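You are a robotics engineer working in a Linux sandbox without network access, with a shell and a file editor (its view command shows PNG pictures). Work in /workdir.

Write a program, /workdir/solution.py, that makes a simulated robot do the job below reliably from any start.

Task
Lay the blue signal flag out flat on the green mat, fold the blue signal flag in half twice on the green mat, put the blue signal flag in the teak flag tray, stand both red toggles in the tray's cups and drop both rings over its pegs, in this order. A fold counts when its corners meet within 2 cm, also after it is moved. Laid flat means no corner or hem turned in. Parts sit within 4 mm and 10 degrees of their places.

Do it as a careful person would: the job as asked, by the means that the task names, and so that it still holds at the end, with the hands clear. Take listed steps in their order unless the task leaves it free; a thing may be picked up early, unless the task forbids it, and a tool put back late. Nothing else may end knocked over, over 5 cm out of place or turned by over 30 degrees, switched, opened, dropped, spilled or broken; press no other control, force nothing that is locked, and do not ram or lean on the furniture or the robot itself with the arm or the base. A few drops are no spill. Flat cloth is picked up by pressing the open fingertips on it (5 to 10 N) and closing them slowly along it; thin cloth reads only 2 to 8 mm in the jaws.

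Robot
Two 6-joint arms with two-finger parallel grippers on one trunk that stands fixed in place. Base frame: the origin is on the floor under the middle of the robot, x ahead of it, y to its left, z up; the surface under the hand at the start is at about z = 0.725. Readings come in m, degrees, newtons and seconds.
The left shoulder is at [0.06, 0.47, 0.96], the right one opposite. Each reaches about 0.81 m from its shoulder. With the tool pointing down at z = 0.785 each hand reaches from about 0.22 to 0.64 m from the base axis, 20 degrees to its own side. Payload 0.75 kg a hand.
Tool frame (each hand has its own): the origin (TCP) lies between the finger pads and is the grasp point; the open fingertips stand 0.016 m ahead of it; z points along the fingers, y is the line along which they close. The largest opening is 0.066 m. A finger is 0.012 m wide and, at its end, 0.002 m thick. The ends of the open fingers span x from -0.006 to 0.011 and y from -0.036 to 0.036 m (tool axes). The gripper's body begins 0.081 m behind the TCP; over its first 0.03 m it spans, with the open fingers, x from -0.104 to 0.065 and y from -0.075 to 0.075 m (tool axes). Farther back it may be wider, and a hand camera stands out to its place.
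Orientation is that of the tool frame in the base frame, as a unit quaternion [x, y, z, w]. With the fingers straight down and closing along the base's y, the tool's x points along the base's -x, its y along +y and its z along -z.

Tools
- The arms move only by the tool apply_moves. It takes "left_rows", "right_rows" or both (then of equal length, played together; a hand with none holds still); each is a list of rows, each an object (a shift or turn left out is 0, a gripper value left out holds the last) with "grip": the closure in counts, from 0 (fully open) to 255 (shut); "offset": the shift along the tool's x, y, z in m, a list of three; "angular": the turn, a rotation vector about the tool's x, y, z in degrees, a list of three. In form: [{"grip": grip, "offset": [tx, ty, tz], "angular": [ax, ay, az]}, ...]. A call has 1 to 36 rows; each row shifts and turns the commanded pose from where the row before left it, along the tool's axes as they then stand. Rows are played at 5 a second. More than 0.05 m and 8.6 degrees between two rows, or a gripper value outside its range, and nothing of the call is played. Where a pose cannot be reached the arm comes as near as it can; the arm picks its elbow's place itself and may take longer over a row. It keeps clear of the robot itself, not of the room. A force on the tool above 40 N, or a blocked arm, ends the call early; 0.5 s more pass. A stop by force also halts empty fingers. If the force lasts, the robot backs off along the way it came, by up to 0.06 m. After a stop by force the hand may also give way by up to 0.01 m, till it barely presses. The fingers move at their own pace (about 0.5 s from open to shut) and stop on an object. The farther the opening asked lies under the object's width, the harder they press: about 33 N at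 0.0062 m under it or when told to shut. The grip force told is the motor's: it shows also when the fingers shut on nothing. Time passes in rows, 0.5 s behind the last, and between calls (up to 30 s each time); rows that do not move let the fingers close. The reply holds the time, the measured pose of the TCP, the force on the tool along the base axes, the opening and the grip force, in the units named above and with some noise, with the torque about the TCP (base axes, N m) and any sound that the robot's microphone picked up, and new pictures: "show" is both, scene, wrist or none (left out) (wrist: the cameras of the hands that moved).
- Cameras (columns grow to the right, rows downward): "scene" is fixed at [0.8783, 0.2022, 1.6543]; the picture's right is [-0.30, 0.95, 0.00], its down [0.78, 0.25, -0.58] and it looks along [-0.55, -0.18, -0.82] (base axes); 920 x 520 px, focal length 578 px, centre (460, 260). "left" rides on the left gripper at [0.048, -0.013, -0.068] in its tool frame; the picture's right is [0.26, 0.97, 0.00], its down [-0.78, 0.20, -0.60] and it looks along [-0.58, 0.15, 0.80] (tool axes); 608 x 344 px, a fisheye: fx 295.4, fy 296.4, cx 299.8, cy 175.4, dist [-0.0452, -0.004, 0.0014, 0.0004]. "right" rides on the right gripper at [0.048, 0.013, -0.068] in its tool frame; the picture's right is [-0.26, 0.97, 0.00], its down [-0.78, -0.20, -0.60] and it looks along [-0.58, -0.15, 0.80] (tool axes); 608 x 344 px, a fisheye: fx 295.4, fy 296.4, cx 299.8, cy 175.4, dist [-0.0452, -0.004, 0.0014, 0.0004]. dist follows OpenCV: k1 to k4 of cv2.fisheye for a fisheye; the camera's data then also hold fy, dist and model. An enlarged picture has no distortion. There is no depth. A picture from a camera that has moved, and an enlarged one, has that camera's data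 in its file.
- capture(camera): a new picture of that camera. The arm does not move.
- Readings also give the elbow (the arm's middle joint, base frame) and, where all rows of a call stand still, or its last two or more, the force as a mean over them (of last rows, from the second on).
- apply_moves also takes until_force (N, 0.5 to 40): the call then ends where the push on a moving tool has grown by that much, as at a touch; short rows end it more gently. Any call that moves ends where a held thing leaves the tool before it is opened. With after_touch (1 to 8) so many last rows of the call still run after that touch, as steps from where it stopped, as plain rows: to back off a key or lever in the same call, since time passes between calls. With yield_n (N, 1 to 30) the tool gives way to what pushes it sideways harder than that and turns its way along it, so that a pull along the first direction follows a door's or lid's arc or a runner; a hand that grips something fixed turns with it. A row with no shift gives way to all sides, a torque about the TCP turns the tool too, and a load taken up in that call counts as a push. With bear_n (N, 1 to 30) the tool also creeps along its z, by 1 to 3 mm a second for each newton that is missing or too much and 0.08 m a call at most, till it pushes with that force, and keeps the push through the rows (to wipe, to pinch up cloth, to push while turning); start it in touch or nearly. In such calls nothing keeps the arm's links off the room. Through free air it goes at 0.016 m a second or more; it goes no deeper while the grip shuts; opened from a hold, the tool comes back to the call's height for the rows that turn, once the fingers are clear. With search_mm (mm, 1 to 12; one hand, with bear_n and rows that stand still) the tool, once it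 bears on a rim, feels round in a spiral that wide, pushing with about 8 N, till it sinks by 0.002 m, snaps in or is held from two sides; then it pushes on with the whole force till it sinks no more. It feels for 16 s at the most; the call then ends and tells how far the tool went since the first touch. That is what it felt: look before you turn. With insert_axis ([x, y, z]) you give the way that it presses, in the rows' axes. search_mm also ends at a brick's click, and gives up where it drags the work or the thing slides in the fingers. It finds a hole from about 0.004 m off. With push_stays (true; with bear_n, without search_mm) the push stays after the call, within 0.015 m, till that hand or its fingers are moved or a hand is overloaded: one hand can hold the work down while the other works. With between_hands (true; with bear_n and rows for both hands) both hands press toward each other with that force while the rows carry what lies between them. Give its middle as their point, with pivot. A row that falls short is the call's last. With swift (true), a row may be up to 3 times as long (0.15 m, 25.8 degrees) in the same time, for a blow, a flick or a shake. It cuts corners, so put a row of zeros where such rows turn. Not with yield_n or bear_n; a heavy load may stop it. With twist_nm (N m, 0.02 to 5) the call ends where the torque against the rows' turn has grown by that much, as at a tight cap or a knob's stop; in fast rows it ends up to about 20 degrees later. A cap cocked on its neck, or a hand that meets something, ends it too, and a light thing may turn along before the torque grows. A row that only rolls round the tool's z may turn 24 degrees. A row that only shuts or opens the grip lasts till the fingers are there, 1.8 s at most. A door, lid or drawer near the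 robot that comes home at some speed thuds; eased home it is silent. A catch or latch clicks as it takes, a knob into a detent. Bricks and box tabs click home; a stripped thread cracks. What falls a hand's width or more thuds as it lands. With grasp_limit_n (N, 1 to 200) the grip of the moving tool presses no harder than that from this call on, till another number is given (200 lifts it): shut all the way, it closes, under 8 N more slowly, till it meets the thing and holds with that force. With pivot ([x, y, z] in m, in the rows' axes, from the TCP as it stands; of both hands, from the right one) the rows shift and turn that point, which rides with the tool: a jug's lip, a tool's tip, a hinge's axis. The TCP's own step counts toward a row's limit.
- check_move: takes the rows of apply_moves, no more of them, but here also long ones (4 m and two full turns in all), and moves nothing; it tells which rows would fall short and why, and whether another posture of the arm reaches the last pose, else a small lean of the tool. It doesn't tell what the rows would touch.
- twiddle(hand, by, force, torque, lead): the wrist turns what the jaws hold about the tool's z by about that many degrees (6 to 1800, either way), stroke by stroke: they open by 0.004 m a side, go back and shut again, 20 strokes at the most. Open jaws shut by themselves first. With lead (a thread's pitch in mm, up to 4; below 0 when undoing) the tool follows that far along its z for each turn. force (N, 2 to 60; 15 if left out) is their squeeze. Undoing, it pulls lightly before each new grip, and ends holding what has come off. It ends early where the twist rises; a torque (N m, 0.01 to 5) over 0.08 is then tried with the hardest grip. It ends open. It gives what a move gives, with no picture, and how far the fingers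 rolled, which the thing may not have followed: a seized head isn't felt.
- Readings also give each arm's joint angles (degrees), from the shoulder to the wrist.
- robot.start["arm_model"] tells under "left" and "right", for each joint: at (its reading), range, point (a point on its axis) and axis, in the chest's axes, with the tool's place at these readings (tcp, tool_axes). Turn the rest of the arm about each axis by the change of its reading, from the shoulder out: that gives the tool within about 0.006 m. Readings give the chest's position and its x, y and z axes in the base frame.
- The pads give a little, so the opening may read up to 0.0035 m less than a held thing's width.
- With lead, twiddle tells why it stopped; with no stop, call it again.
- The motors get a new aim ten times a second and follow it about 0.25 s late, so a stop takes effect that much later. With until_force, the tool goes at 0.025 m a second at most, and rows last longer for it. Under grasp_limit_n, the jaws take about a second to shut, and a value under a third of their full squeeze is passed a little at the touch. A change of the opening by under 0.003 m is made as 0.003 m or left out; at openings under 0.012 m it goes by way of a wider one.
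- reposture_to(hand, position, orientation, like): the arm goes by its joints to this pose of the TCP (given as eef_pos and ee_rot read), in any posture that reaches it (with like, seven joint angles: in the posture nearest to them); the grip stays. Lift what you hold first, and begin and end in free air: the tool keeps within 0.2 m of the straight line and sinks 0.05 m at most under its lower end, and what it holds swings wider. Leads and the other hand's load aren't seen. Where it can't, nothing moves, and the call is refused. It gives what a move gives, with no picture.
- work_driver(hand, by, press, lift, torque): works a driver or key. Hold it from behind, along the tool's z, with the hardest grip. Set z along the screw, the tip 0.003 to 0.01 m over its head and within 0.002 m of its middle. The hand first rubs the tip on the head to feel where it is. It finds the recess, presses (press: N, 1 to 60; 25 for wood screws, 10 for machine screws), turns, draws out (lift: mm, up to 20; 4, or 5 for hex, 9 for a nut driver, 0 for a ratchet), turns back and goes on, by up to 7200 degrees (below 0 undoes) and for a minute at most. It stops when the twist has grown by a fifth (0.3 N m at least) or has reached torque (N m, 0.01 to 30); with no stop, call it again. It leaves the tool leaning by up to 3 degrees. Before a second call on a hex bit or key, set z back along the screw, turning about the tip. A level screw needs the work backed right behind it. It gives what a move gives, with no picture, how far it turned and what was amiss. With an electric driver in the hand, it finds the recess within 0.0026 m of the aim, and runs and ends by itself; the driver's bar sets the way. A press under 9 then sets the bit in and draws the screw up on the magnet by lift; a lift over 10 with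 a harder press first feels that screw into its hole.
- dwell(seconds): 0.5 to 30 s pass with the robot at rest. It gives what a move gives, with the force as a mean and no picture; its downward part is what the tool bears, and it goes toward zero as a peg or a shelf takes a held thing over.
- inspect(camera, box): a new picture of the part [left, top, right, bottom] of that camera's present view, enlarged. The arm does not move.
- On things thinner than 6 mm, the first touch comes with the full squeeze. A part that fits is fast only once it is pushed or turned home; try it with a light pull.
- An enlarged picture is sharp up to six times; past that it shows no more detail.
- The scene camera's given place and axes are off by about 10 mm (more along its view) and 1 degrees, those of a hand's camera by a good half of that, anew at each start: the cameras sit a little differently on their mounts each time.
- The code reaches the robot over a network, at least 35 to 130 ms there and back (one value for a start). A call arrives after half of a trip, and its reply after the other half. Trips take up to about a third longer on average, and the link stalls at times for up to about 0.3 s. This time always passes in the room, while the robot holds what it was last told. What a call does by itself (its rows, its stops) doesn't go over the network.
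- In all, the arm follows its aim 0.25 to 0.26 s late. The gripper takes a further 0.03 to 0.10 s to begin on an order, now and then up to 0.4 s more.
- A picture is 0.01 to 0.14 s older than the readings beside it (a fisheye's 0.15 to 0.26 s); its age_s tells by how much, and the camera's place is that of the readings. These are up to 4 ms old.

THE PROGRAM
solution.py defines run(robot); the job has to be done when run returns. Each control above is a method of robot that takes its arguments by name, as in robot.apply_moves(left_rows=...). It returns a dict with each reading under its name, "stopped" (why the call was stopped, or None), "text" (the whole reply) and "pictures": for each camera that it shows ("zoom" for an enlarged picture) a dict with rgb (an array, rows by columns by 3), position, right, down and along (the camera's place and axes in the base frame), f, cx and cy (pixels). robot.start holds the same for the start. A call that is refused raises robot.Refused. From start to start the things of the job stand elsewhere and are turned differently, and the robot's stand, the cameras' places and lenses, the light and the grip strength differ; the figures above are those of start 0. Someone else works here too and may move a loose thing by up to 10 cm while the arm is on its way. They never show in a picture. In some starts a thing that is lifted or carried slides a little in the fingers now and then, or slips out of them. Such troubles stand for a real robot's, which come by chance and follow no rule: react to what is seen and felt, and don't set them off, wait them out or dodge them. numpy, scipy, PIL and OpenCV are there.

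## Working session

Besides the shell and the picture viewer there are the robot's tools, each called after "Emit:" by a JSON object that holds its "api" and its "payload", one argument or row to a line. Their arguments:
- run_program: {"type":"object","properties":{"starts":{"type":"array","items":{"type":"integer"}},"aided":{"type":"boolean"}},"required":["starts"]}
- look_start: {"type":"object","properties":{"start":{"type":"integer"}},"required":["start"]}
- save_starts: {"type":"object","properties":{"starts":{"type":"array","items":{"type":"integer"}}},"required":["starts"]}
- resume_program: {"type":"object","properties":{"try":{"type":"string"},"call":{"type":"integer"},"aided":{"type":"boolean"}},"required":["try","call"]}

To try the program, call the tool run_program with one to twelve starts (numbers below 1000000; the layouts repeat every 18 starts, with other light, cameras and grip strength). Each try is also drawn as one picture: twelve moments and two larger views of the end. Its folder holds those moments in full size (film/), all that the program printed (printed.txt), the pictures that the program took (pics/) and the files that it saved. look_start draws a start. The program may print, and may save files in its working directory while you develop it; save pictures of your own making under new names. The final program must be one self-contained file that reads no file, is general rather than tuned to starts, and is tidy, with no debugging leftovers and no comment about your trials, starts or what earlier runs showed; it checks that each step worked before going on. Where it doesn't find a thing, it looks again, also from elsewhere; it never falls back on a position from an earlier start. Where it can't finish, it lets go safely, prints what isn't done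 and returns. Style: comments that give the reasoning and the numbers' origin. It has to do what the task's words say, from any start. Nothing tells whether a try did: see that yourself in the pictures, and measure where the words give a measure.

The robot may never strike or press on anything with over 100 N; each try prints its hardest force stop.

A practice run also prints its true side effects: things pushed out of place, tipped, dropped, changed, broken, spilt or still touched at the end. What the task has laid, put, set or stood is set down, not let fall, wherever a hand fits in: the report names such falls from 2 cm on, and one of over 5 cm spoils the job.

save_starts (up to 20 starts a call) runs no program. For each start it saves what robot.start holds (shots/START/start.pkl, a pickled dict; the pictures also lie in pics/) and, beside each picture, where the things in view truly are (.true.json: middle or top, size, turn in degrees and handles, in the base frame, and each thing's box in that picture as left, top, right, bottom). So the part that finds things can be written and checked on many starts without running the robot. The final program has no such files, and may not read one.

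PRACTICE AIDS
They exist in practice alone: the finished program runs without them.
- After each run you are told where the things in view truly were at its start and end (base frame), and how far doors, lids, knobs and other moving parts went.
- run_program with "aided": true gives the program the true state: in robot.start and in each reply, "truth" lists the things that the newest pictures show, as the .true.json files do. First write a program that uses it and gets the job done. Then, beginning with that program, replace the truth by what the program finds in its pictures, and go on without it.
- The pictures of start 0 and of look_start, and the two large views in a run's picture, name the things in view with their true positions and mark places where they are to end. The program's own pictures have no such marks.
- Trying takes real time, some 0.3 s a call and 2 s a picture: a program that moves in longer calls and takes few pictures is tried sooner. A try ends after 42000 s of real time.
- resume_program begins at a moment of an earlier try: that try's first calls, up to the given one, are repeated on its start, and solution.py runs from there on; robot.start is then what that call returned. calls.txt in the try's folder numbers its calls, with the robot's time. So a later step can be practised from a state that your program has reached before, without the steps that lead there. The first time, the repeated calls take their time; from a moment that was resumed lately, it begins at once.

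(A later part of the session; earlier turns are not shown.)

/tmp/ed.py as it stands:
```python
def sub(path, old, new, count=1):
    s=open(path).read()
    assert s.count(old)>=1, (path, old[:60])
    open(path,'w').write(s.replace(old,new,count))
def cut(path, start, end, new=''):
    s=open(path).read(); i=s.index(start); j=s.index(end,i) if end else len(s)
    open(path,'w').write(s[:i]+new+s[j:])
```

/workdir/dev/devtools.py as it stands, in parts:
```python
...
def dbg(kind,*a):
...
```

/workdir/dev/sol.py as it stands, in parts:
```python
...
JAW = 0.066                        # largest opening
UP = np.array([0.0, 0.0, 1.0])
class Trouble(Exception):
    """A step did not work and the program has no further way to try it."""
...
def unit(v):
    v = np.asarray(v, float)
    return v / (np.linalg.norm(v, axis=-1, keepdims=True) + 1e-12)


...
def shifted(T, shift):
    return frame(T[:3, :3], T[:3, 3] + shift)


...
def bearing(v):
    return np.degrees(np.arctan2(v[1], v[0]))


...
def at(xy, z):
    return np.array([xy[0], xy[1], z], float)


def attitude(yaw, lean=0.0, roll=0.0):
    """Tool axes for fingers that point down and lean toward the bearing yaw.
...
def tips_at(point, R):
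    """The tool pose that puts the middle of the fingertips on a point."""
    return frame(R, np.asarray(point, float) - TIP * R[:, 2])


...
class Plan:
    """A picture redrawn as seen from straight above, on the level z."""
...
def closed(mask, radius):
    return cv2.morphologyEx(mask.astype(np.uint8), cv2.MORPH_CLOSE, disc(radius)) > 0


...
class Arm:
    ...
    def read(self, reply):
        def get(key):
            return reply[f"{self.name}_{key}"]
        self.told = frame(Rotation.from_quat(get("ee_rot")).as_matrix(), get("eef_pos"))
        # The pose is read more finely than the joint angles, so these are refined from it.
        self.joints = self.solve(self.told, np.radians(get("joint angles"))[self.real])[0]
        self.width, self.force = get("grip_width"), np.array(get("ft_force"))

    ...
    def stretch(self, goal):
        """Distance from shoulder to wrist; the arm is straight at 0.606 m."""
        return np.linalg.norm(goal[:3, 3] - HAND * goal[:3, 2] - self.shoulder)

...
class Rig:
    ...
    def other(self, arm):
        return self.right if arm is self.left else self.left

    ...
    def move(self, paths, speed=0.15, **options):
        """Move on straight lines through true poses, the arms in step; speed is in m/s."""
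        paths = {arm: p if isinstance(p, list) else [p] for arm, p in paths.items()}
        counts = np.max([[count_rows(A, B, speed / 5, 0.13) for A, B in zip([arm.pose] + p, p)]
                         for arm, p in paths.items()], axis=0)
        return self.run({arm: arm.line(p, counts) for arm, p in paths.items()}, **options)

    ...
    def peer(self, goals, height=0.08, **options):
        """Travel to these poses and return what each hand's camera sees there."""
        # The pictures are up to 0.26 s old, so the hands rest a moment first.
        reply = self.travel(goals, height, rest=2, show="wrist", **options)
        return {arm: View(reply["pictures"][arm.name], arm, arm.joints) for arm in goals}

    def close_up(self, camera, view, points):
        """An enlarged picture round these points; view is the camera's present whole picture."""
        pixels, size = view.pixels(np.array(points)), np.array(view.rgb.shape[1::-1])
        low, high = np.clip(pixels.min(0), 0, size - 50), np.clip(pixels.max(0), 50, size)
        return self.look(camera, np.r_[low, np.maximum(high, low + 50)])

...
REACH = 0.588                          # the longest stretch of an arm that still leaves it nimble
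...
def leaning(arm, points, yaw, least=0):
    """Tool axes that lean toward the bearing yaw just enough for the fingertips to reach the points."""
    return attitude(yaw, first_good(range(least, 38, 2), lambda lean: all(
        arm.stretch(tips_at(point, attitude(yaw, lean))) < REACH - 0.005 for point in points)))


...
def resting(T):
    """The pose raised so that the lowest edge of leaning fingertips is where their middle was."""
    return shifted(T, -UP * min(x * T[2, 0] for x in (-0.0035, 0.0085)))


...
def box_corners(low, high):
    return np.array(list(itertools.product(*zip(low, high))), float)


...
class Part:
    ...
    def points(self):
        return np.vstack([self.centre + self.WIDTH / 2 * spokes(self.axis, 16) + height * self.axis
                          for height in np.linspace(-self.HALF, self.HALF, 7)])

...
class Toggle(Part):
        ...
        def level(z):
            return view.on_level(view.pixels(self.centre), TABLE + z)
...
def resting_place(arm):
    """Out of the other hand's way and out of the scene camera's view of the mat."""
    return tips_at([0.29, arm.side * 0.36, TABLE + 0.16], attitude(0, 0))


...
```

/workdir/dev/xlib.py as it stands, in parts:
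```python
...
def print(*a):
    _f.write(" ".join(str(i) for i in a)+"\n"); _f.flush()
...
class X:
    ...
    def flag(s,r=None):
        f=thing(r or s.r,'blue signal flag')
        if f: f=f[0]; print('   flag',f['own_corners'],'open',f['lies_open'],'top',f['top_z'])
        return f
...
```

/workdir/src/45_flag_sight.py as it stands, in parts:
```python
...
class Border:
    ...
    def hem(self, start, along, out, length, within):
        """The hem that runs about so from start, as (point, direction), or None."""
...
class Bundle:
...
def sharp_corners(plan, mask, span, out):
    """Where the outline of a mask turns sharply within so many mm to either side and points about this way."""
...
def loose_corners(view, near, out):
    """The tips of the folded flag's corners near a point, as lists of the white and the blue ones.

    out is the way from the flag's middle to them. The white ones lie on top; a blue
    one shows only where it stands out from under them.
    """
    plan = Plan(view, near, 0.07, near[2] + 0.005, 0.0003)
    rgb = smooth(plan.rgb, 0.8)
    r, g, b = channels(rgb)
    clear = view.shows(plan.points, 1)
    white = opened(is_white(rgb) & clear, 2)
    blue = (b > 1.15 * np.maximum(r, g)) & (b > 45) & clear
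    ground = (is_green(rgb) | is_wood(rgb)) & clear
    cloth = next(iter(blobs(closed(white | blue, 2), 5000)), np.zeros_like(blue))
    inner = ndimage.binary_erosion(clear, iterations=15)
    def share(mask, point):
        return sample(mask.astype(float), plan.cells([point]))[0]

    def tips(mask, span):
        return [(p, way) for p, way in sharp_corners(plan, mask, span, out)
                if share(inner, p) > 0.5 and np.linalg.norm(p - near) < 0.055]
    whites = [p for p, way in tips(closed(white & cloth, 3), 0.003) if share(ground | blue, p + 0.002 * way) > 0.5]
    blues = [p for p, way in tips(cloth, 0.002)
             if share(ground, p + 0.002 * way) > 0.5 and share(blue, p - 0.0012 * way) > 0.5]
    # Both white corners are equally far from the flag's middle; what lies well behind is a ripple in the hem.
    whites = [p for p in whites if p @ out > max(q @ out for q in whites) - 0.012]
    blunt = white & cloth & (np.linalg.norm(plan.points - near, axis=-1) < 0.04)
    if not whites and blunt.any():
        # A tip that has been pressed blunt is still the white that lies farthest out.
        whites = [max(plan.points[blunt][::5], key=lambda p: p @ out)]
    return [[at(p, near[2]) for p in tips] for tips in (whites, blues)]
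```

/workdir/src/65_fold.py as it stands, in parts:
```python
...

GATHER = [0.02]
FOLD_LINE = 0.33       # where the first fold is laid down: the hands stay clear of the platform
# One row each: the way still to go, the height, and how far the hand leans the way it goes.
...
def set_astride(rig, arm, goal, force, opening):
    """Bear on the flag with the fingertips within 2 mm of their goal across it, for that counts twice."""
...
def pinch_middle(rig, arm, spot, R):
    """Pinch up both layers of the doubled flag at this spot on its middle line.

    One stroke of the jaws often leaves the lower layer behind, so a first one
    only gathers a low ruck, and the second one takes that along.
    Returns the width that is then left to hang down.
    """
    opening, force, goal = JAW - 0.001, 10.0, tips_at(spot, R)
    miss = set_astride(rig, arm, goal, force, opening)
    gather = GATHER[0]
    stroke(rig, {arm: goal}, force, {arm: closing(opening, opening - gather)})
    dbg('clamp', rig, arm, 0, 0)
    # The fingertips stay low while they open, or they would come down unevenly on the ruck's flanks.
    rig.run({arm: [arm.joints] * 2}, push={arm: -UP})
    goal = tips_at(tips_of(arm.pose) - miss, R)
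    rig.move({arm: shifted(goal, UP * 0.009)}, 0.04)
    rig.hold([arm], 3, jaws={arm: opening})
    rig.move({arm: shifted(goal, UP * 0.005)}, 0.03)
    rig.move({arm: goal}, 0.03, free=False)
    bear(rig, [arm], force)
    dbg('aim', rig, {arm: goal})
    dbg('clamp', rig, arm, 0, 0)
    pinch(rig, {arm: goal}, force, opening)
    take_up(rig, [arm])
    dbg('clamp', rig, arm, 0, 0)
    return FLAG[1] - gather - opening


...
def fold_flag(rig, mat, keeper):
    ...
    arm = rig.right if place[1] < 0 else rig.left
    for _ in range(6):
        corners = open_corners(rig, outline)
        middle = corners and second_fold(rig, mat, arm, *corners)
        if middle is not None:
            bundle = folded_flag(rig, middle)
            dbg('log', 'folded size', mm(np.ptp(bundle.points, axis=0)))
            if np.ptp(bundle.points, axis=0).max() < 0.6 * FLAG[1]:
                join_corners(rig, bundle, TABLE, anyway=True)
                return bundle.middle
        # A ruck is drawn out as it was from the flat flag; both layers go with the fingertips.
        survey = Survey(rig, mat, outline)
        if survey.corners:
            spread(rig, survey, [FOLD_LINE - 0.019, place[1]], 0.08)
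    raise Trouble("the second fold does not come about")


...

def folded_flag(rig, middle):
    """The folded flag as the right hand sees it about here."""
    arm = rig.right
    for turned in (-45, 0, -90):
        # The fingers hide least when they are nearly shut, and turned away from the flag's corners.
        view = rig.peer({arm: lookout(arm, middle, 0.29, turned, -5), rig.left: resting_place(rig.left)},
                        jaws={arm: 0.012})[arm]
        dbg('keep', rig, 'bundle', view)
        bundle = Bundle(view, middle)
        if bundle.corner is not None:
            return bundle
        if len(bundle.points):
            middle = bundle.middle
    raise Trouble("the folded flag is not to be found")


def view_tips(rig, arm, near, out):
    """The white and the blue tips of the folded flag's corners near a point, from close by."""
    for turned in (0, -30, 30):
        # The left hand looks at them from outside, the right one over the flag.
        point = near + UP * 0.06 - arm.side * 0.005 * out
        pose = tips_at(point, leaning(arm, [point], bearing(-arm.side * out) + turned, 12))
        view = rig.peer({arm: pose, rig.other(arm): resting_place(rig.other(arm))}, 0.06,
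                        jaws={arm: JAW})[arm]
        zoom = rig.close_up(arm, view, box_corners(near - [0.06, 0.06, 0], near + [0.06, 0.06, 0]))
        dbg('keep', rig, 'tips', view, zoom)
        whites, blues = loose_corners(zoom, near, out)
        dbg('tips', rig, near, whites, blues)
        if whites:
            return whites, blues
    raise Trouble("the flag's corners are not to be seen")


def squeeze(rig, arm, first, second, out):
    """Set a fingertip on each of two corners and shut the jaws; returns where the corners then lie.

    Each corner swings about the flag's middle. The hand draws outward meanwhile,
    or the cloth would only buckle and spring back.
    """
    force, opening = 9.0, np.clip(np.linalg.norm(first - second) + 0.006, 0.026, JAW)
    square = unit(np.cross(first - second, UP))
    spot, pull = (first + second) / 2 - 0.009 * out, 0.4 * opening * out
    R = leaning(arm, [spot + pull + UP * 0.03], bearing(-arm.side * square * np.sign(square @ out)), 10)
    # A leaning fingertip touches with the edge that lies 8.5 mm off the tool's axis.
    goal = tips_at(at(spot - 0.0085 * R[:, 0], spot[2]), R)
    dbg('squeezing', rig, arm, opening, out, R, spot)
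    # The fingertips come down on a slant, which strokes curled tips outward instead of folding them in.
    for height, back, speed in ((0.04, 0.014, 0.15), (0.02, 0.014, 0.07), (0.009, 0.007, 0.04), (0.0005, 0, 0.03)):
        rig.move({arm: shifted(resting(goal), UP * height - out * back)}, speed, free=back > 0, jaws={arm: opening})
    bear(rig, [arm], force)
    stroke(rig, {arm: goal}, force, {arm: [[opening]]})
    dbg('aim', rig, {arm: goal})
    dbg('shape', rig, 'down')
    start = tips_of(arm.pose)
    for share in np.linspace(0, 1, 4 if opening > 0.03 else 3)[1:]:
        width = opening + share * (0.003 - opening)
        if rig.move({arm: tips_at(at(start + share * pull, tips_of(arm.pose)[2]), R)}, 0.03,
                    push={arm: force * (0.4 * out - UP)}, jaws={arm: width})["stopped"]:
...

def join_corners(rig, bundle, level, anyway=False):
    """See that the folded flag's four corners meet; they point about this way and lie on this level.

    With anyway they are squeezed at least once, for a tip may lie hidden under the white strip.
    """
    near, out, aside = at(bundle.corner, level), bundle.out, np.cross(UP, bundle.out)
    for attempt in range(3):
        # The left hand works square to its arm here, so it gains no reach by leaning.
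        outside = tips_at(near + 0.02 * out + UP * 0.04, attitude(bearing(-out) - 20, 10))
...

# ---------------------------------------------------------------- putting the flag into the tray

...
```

View /workdir/dev/m.png

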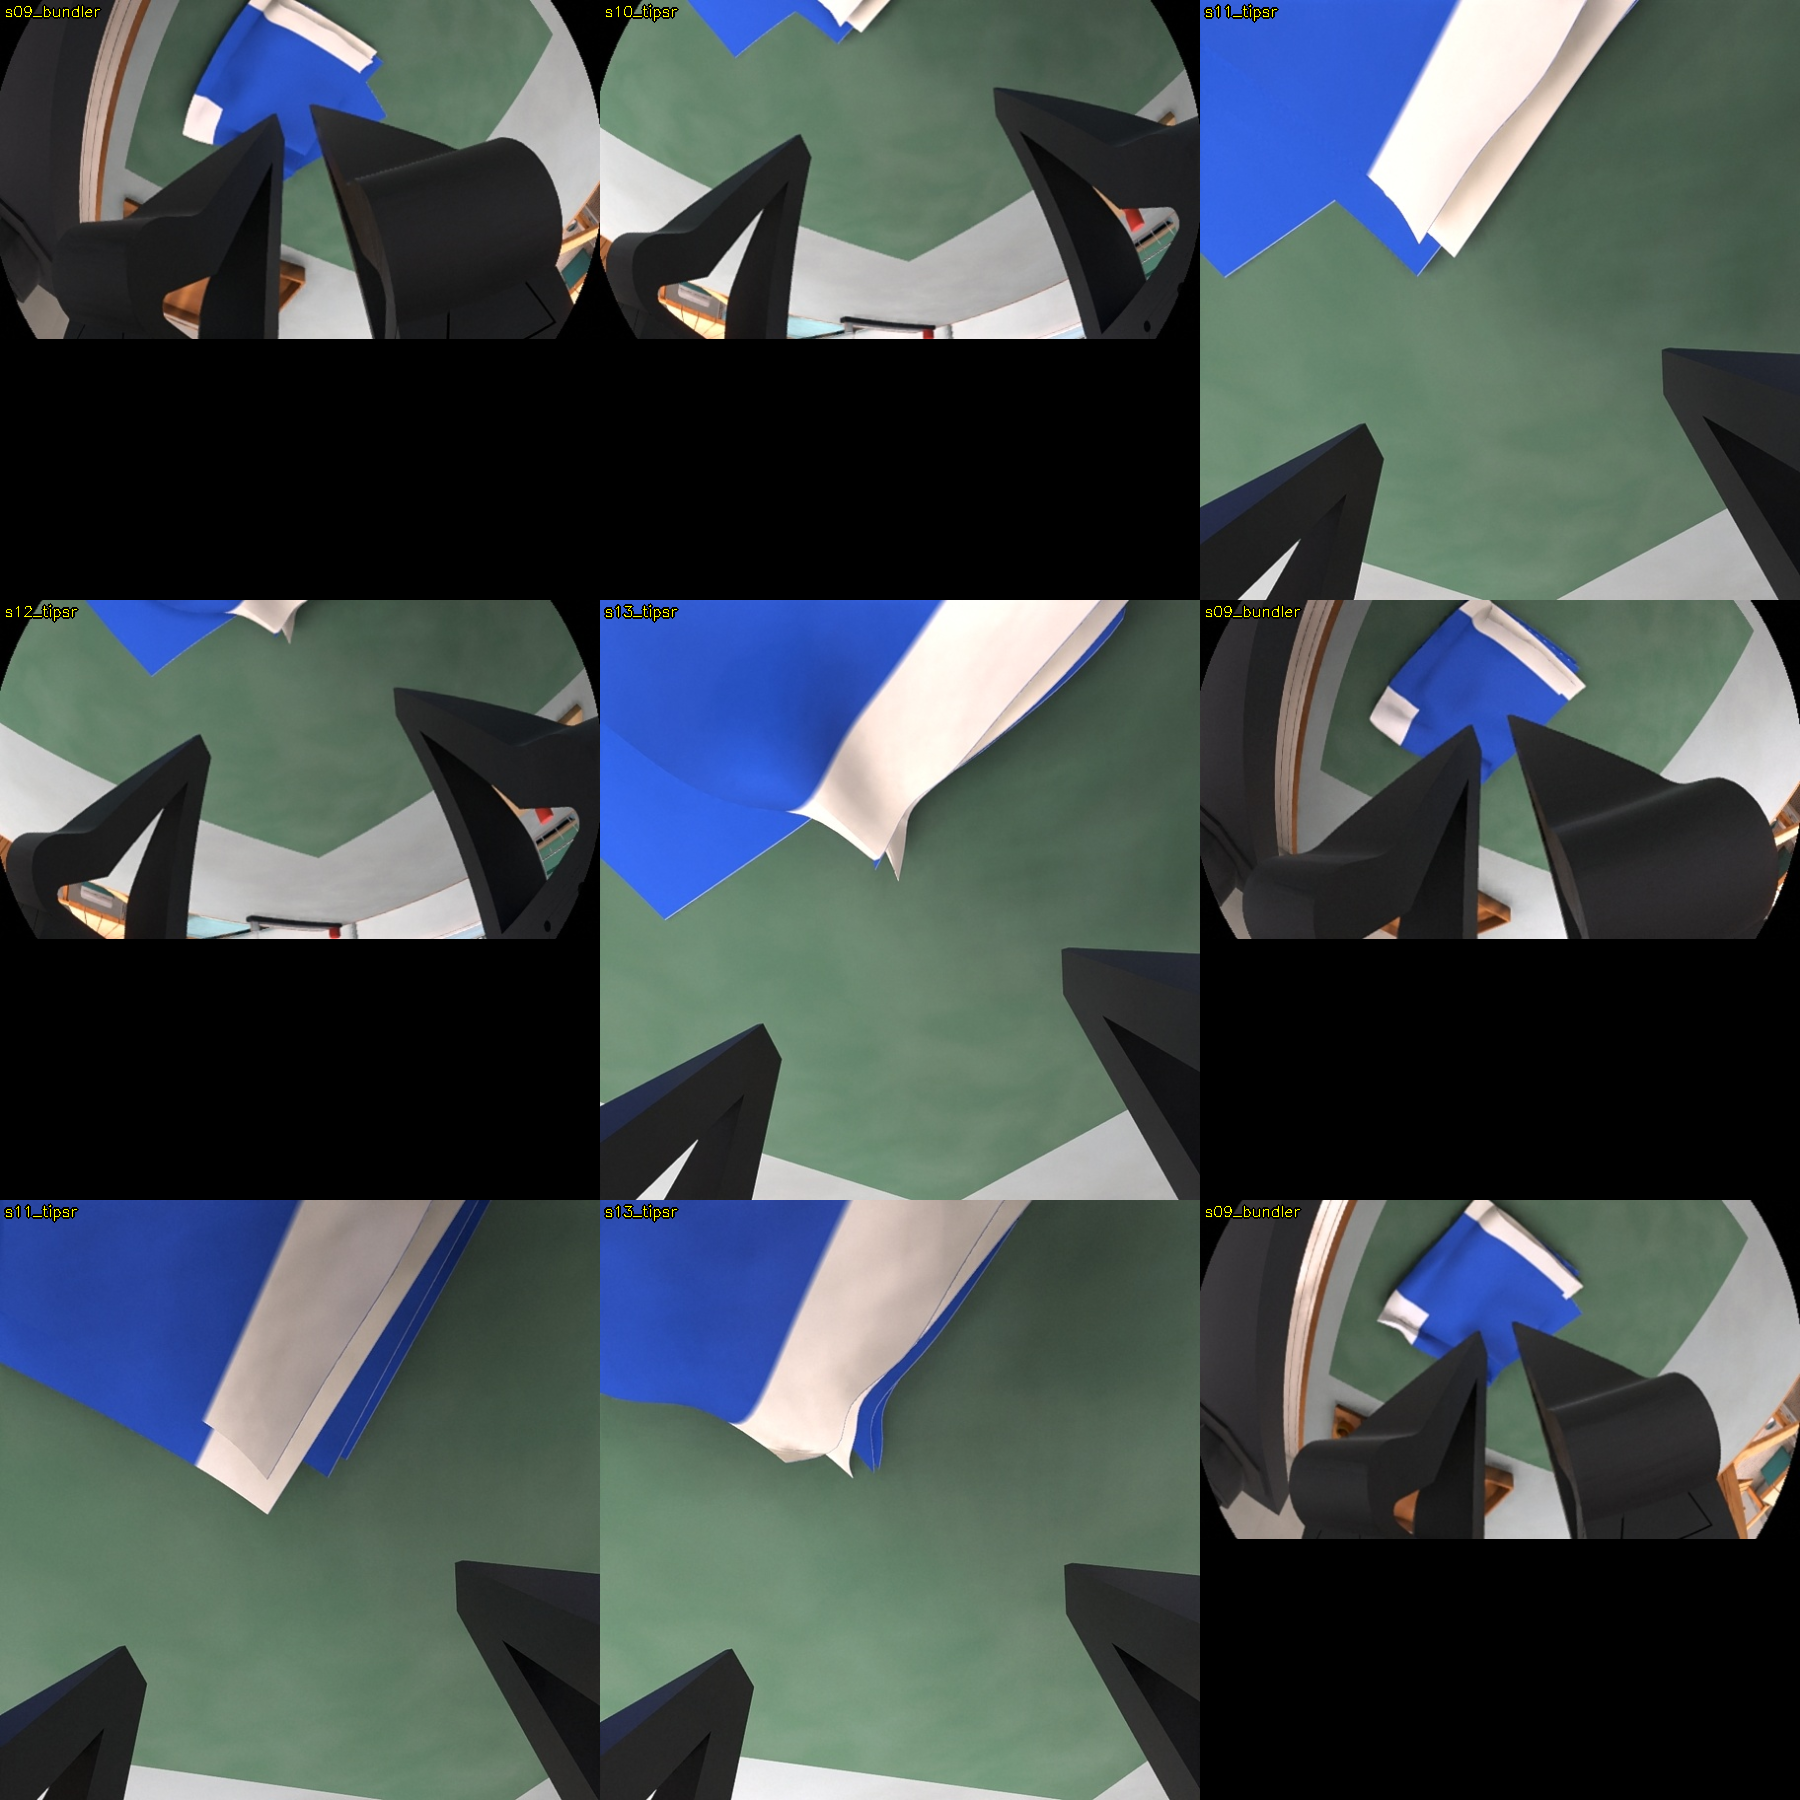

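```bash
cd /workdir; cat > /tmp/e2.py <<'E'
exec(open('/tmp/ed.py').read())
F='/workdir/src/65_fold.py'
sub(F,"GATHER = [0.02]\n","")
sub(F,"""    opening, force, goal = JAW - 0.001, 10.0, tips_at(spot, R)
    miss = set_astride(rig, arm, goal, force, opening)
    gather = GATHER[0]
""","""    opening, gather, force, goal = JAW - 0.001, 0.03, 10.0, tips_at(spot, R)
    miss = set_astride(rig, arm, goal, force, opening)
""")
cut(F,'def view_tips','def squeeze','''def view_tips(rig, arm, near, out):
    """The white and the blue tips of the folded flag's corners near a point, from close by."""
    # The left hand looks at them from outside, the right one over the flag.
    point, room = near + UP * 0.06 - arm.side * 0.005 * out, np.array([0.07, 0.07, 0])
    pose = tips_at(point, leaning(arm, [point], bearing(-arm.side * out), 12))
    view = rig.peer({arm: pose, rig.other(arm): resting_place(rig.other(arm))}, 0.06, jaws={arm: JAW})[arm]
    zoom = rig.close_up(arm, view, box_corners(near - room, near + room))
    dbg('keep', rig, 'tips', view, zoom)
    return loose_corners(zoom, near, out)


''')
sub(F,"""    force, opening = 9.0, np.clip(np.linalg.norm(first - second) + 0.006, 0.026, JAW)
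    square = unit(np.cross(first - second, UP))
    spot, pull = (first + second) / 2 - 0.009 * out, 0.4 * opening * out
""","""    apart, square = np.linalg.norm(first - second), unit(np.cross(first - second, UP))
    force, opening = 9.0, np.clip(apart + 0.006, 0.026, JAW)
    # Corners that the jaws cannot span are taken farther in, where they are wider.
    spot, pull = (first + second) / 2 - max(0.009, (apart - 0.048) / 2) * out, 0.4 * opening * out
""")
sub(F,"""    # The fingertips come down on a slant, which strokes curled tips outward instead of folding them in.
    for height, back, speed in ((0.04, 0.014, 0.15), (0.02, 0.014, 0.07), (0.009, 0.007, 0.04), (0.0005, 0, 0.03)):
        rig.move({arm: shifted(resting(goal), UP * height - out * back)}, speed, free=back > 0, jaws={arm: opening})
""","""    for height, back, speed in SLANT:
        rig.move({arm: shifted(resting(goal), UP * height - out * back)}, speed, free=back > 0,
                 jaws={arm: opening})
""")
sub(F,"""def folded_flag(rig, middle):""","""# The fingertips come down on a slant, which strokes curled tips outward instead of folding them in:
# the height, the way still to go outward, and the speed.
SLANT = [(0.04, 0.014, 0.15), (0.02, 0.014, 0.07), (0.009, 0.007, 0.04), (0.0005, 0.0, 0.03)]


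def folded_flag(rig, middle):""")
cut(F,'def join_corners','# ---------------------------------------------------------------- putting','''def widest_pair(tips, out):
    """The two tips that lie farthest apart side by side, or None.

    A squeeze does not help corners that lie one behind the other.
    """
    def gap(pair):
        return abs((pair[0] - pair[1]) @ np.cross(UP, out))
    pairs = [pair for pair in itertools.combinations(tips, 2)
             if gap(pair) > max(0.6 * abs((pair[0] - pair[1]) @ out), 0.009)]
    return max(pairs, key=gap, default=None)


def join_corners(rig, bundle, level, fresh=False):
    """See that the folded flag's four corners meet; it lies on this level.

    A fresh fold is squeezed at least once, for a tip may lie hidden under the white strip.
    """
    near, out, apart = at(bundle.corner, level), bundle.out, None
    for squeezes_left in (3, 2, 1, 0):
        # The left hand works square to its arm here, so it gains no reach by leaning.
        outside = tips_at(near + 0.02 * out + UP * 0.04, attitude(bearing(-out) - 20, 10))
        arm = rig.left if rig.left.stretch(outside) < REACH - 0.008 else rig.right
        whites, blues = view_tips(rig, arm, near, out)
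        dbg('tips', rig, near, whites, blues)
        if not whites:
            bundle = folded_flag(rig, bundle.middle)
            near, out = at(bundle.corner, level), bundle.out
            continue
        apart = max(np.linalg.norm(a - b) for a, b in itertools.product(whites + blues, repeat=2))
        # The uppermost tip curls up and so trails; the fingertip has to land behind it.
        whites = [tip - 0.004 * out for tip in whites]
        pair = widest_pair(whites + blues, out)
        if fresh and pair is None:
            pair = whites[0], whites[0] + 0.018 * np.cross(UP, out) - 0.003 * out
        # Curled tips stand up to 12 mm above the lowest, which leaves 16 of the 20 mm allowed.
        if pair is None or not squeezes_left or apart < 0.016 and not fresh:
            break
        near, fresh = squeeze(rig, arm, *pair, out), False
    if apart is None:
        raise Trouble("the flag's corners are not to be seen")
    # A raised tip seems up to 15 mm farther off than it is.
    if apart > 0.035:
        raise Trouble("the flag's corners do not meet")
    if apart > 0.02:
        print(f"The flag's corners may not quite meet: they seem {apart * 1000:.0f} mm apart.")


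''')
sub(F,"anyway=True","fresh=True")
S='/workdir/src/45_flag_sight.py'
sub(S,"Plan(view, near, 0.07, near[2] + 0.005, 0.0003)","Plan(view, near, 0.085, near[2] + 0.005, 0.0003)")
cut(S,"    def tips(mask, span):",None,'''    def tips(mask, span):
        return [(p, way) for p, way in sharp_corners(plan, mask, span, out) if share(inner, p) > 0.5]
    whites = [p for p, way in tips(closed(white & cloth, 3), 0.003)
              if share(ground | blue, p + 0.002 * way) > 0.5 and np.linalg.norm(p - near) < 0.04]
    blues = [p for p, way in tips(cloth, 0.002)
             if share(ground, p + 0.002 * way) > 0.5 and share(blue, p - 0.0012 * way) > 0.5]
    blunt = white & cloth & (np.linalg.norm(plan.points - near, axis=-1) < 0.04)
    if not blunt.any():
        return [], []
    # A tip that has been pressed blunt is still the white that lies farthest out.
    lead = max(whites or plan.points[blunt][::5], key=lambda p: p @ out)
    # All corners are about equally far from the flag's middle; what lies well behind is a ripple in a hem.
    whites = [p for p in whites or [lead] if (lead - p) @ out < 0.012]
    blues = [p for p in blues if (lead - p) @ out < 0.014 + 0.35 * abs((lead - p) @ np.cross(UP, out))]
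    return [[at(p, near[2]) for p in tips] for tips in (whites, blues)]
''')
E
python3 /tmp/e2.py; python3 /tmp/td.py 058,060,061 | sed 's/, /,/g' | grep -E 'BAD|under' | cut -c1-200; python3 /tmp/td.py 061 | grep -E '257:'
```

```text
058 253:0 r 49 H 19 S 0 W [[6,5]] B [] true [[6,5,7],[3,1,3],[3,-4,1],[-12,-1,13]] under
058 253:1 r 49 H 10 S 0 W [[1,1]] B [] true [[3,4,1],[1,2,2],[1,-3,1],[-3,-4,16]] under
058 253:2 r 45 H 12 S 0 W [[5,2]] B [] true [[5,5,10],[0,0,11],[0,-4,10],[-5,-1,20]] under
058 254:0 r 36 H 18 S 0 W [[10,3]] B [] true [[12,0,2],[-7,2,1],[-5,3,1],[-1,-6,22]] under
058 254:1 l 39 H 11 S 0 W [[7,3]] B [] true [[7,2,0],[-4,-1,1],[-3,0,0],[0,-1,14]] under
058 254:2 r 25 H 16 S 0 W [[9,0]] B [] true [[10,0,7],[-5,-3,7],[-5,5,7],[1,0,21]] under
058 256:0 r 44 H 52 S 57 W [[26,0],[29,-11]] B [[-23,12]] true [[21,-4,13],[-23,14,3],[-17,8,1],[19,-17,21]] BAD
058 256:1 r 14 H 28 S 0 W [[17,4]] B [] true [[10,3,14],[-6,11,2],[-6,3,1],[2,-16,17]] under
058 256:2 r 8 H 44 S 0 W [[20,-5]] B [] true [[12,-4,19],[-5,7,9],[-5,21,9],[-2,-23,25]] BAD
058 256:3 r 26 H 41 S 0 W [[19,3]] B [] true [[12,1,19],[-8,4,8],[-10,16,7],[8,-21,19]] under
058 257:3 r 16 H 20 S 24 W [[6,-6]] B [[-8,6],[-7,-2],[-2,-17]] true [[7,-2,13],[-6,0,11],[-9,7,14],[7,-5,11]] BAD
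058 257:4 r 8 H 16 S 0 W [[39,7]] B [] true [[8,3,6],[-5,-3,6],[-8,2,7],[7,-1,7]] BAD
058 257:5 r 19 H 17 S 0 W [[37,14]] B [] true [[7,5,11],[-8,-4,7],[-7,-3,6],[7,4,11]] BAD
058 258:2 r 41 H 28 S 8 W [[3,4]] B [[-4,7]] true [[4,6,1],[-6,1,1],[-4,9,0],[5,-17,8]] under
058 258:3 r 22 H 42 S 21 W [[4,-1]] B [[-7,17]] true [[8,2,7],[-3,3,6],[-4,19,9],[-1,-23,19]] under
058 258:4 r 19 H 47 S 18 W [[5,7]] B [[-12,13]] true [[10,10,9],[-2,5,8],[-8,16,8],[1,-30,6]] under
058 258:5 r 29 H 44 S 10 W [[-3,9]] B [[-5,-1]] true [[0,13,9],[0,2,7],[-10,13,7],[10,-26,8]] under
058 259:2 l 53 H 19 S 11 W [[1,5]] B [[9,-3]] true [[1,6,6],[-10,-7,1],[9,-4,1],[1,5,6]] under
058 259:3 r 76 H 25 S 18 W [[-8,3]] B [[8,-5]] true [[-1,7,13],[-8,-11,7],[15,0,7],[-4,4,12]] BAD
058 259:4 r 72 H 23 S 5 W [[-12,-4],[-7,-5]] B [] true [[7,3,11],[-8,-13,7],[9,3,7],[-8,6,10]] BAD
058 260:1 r 46 H 18 S 16 W [[10,7]] B [[9,-8]] true [[2,3,25],[-4,6,3],[10,-6,2],[-8,-2,27]] BAD
058 260:3 r 32 H 29 S 31 W [[4,17]] B [[8,-14]] true [[0,8,10],[-1,0,6],[11,-15,6],[-8,7,32]] BAD
058 260:4 r 31 H 22 S 12 W [[4,8]] B [[3,1],[7,-4]] true [[2,2,7],[-3,-5,7],[10,-5,7],[-9,7,15]] under
058 261:1 l 55 H 6 S 60 W [[-2,-1]] B [[-55,6],[5,1]] true [[-1,0,12],[-2,0,2],[3,1,2],[-2,-2,13]] BAD
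058 262:0 r 43 H 41 S 0 W [[8,14]] B [] true [[9,15,4],[-5,-24,1],[3,-3,1],[-7,11,15]] under
058 262:1 r 42 H 39 S 0 W [[7,11]] B [] true [[9,12,2],[-8,-23,5],[0,-3,0],[-2,14,1]] under
058 262:2 r 41 H 43 S 19 W [[4,13]] B [[0,-5]] true [[7,15,7],[-5,-26,12],[3,-3,6],[-5,14,7]] under
060 252:2 r 70 H 38 S 41 W [[3,22]] B [[25,-13]] true [[-6,14,29],[-5,-12,12],[21,-13,13],[-9,10,20]] BAD
060 252:3 r 71 H 42 S 8 W [[-8,18],[-1,19]] B [] true [[-8,15,31],[-3,-12,10],[23,-13,11],[-11,11,23]] BAD
060 254:0 l 37 H 61 S 39 W [[2,9]] B [[19,-26]] true [[3,9,4],[-22,16,3],[20,-29,1],[-1,3,12]] under
060 254:1 r 40 H 15 S 0 W [[13,6]] B [] true [[5,3,13],[-10,5,1],[2,-4,2],[1,-3,14]] BAD
060 254:2 r 33 H 18 S 0 W [[17,6]] B [] true [[7,2,25],[-10,6,12],[4,-5,6],[1,-5,24]] BAD
060 254:4 r 37 H 8 S 0 W [[14,6]] B [] true [[4,2,25],[-3,-1,7],[1,-3,6],[-1,1,25]] BAD
060 255:3 r 33 H 10 S -1000 W [] B [] true [[4,-3,10],[-5,1,9],[-2,5,8],[3,-3,20]] under
060 256:1 r 47 H 21 S 0 W [[8,7]] B [] true [[3,5,15],[3,5,1],[4,0,0],[-11,-11,17]] under
060 256:2 r 54 H 22 S 10 W [[-1,11],[8,10]] B [] true [[4,7,21],[2,4,7],[5,0,6],[-11,-9,23]] under
060 256:3 r 55 H 22 S 0 W [[11,14]] B [] true [[5,7,27],[3,2,9],[5,-1,7],[-12,-7,22]] BAD
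060 257:0 r 52 H 36 S 11 W [[12,4],[14,-7]] B [] true [[13,6,3],[-22,8,2],[-1,-6,0],[10,-9,14]] under
060 257:2 r 55 H 26 S 0 W [[-6,11]] B [] true [[-7,10,11],[-2,8,1],[8,-11,1],[1,-8,17]] under
060 257:3 r 53 H 28 S 36 W [[-2,7],[22,-14]] B [[-9,6]] true [[-3,8,14],[-7,9,7],[1,-3,6],[10,-13,19]] BAD
060 257:4 r 50 H 18 S -1000 W [] B [] true [[-7,7,20],[5,6,6],[6,-5,6],[-2,-7,12]] under
060 258:2 r 29 H 13 S 0 W [[7,-1]] B [] true [[8,-2,8],[-4,3,9],[-3,1,6],[-2,-2,16]] under
060 258:3 r 30 H 11 S 0 W [[5,-1]] B [] true [[7,1,6],[-1,1,7],[-4,0,7],[-1,-3,15]] under
060 259:0 l 47 H 13 S 5 W [[2,-3]] B [[5,1]] true [[2,-3,6],[5,2,7],[1,2,0],[-8,-1,14]] under
060 259:3 r 67 H 14 S 0 W [[-4,1]] B [] true [[0,3,16],[6,-1,8],[-1,4,7],[-7,-6,19]] under
060 260:0 r 47 H 36 S 28 W [[6,6]] B [[14,-20]] true [[6,9,2],[-15,3,1],[15,-18,1],[-6,7,14]] under
060 260:2 r 40 H 26 S 0 W [[5,14]] B [] true [[2,8,17],[-6,-1,6],[2,-16,7],[2,10,18]] under
060 261:1 l 42 H 29 S 10 W [[5,-6]] B [[2,4],[7,2]] true [[3,-15,7],[2,4,6],[7,1,1],[-11,11,22]] under
060 261:2 l 53 H 30 S 23 W [[-8,1]] B [[5,1],[14,0]] true [[-5,-12,15],[5,2,6],[14,-1,1],[-14,10,20]] BAD
060 262:0 r 43 H 35 S 22 W [[-3,4]] B [[4,2],[14,-10]] true [[-4,4,7],[4,2,6],[17,-9,1],[-17,4,14]] under
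060 262:3 r 52 H 9 S -1000 W [] B [] true [[-2,4,12],[2,-2,11],[4,1,11],[-5,-3,14]] under
061 256:1 r 40 H 9 S 0 W [[3,3]] B [] true [[0,2,10],[0,2,1],[1,-6,0],[0,3,10]] under
061 258:1 r 41 H 24 S 6 W [[3,-1]] B [[0,5]] true [[3,2,2],[-1,6,5],[-2,8,3],[0,-16,14]] under
061 260:0 r 44 H 31 S 21 W [[7,5]] B [[10,-16]] true [[4,6,5],[-9,9,4],[10,-16,1],[-5,2,12]] under
061 260:1 r 50 H 22 S 23 W [[11,7]] B [[-2,12],[12,-7]] true [[1,-1,26],[-6,8,13],[13,-5,1],[-8,-3,30]] BAD
061 263:1 l 49 H 16 S 0 W [[-2,3]] B [] true [[7,3,9],[-7,-4,1],[0,-2,0],[-1,2,0]] under
061 257:0 r 43 H 71 S 68 W [[-16, 16], [-13, 6]] B [[-5, 10], [31, -34]] true [[-16, 17, 7], [-4, 12, 4], [34, -34, 1], [-16, 6, 14]] 
061 257:1 r 46 H 78 S 75 W [[-16, 17], [-16, 8]] B [[-14, 10], [39, -34]] true [[-17, 17, 10], [-12, 12, 0], [43, -33, 1], [-16, 4, 0]] 
```

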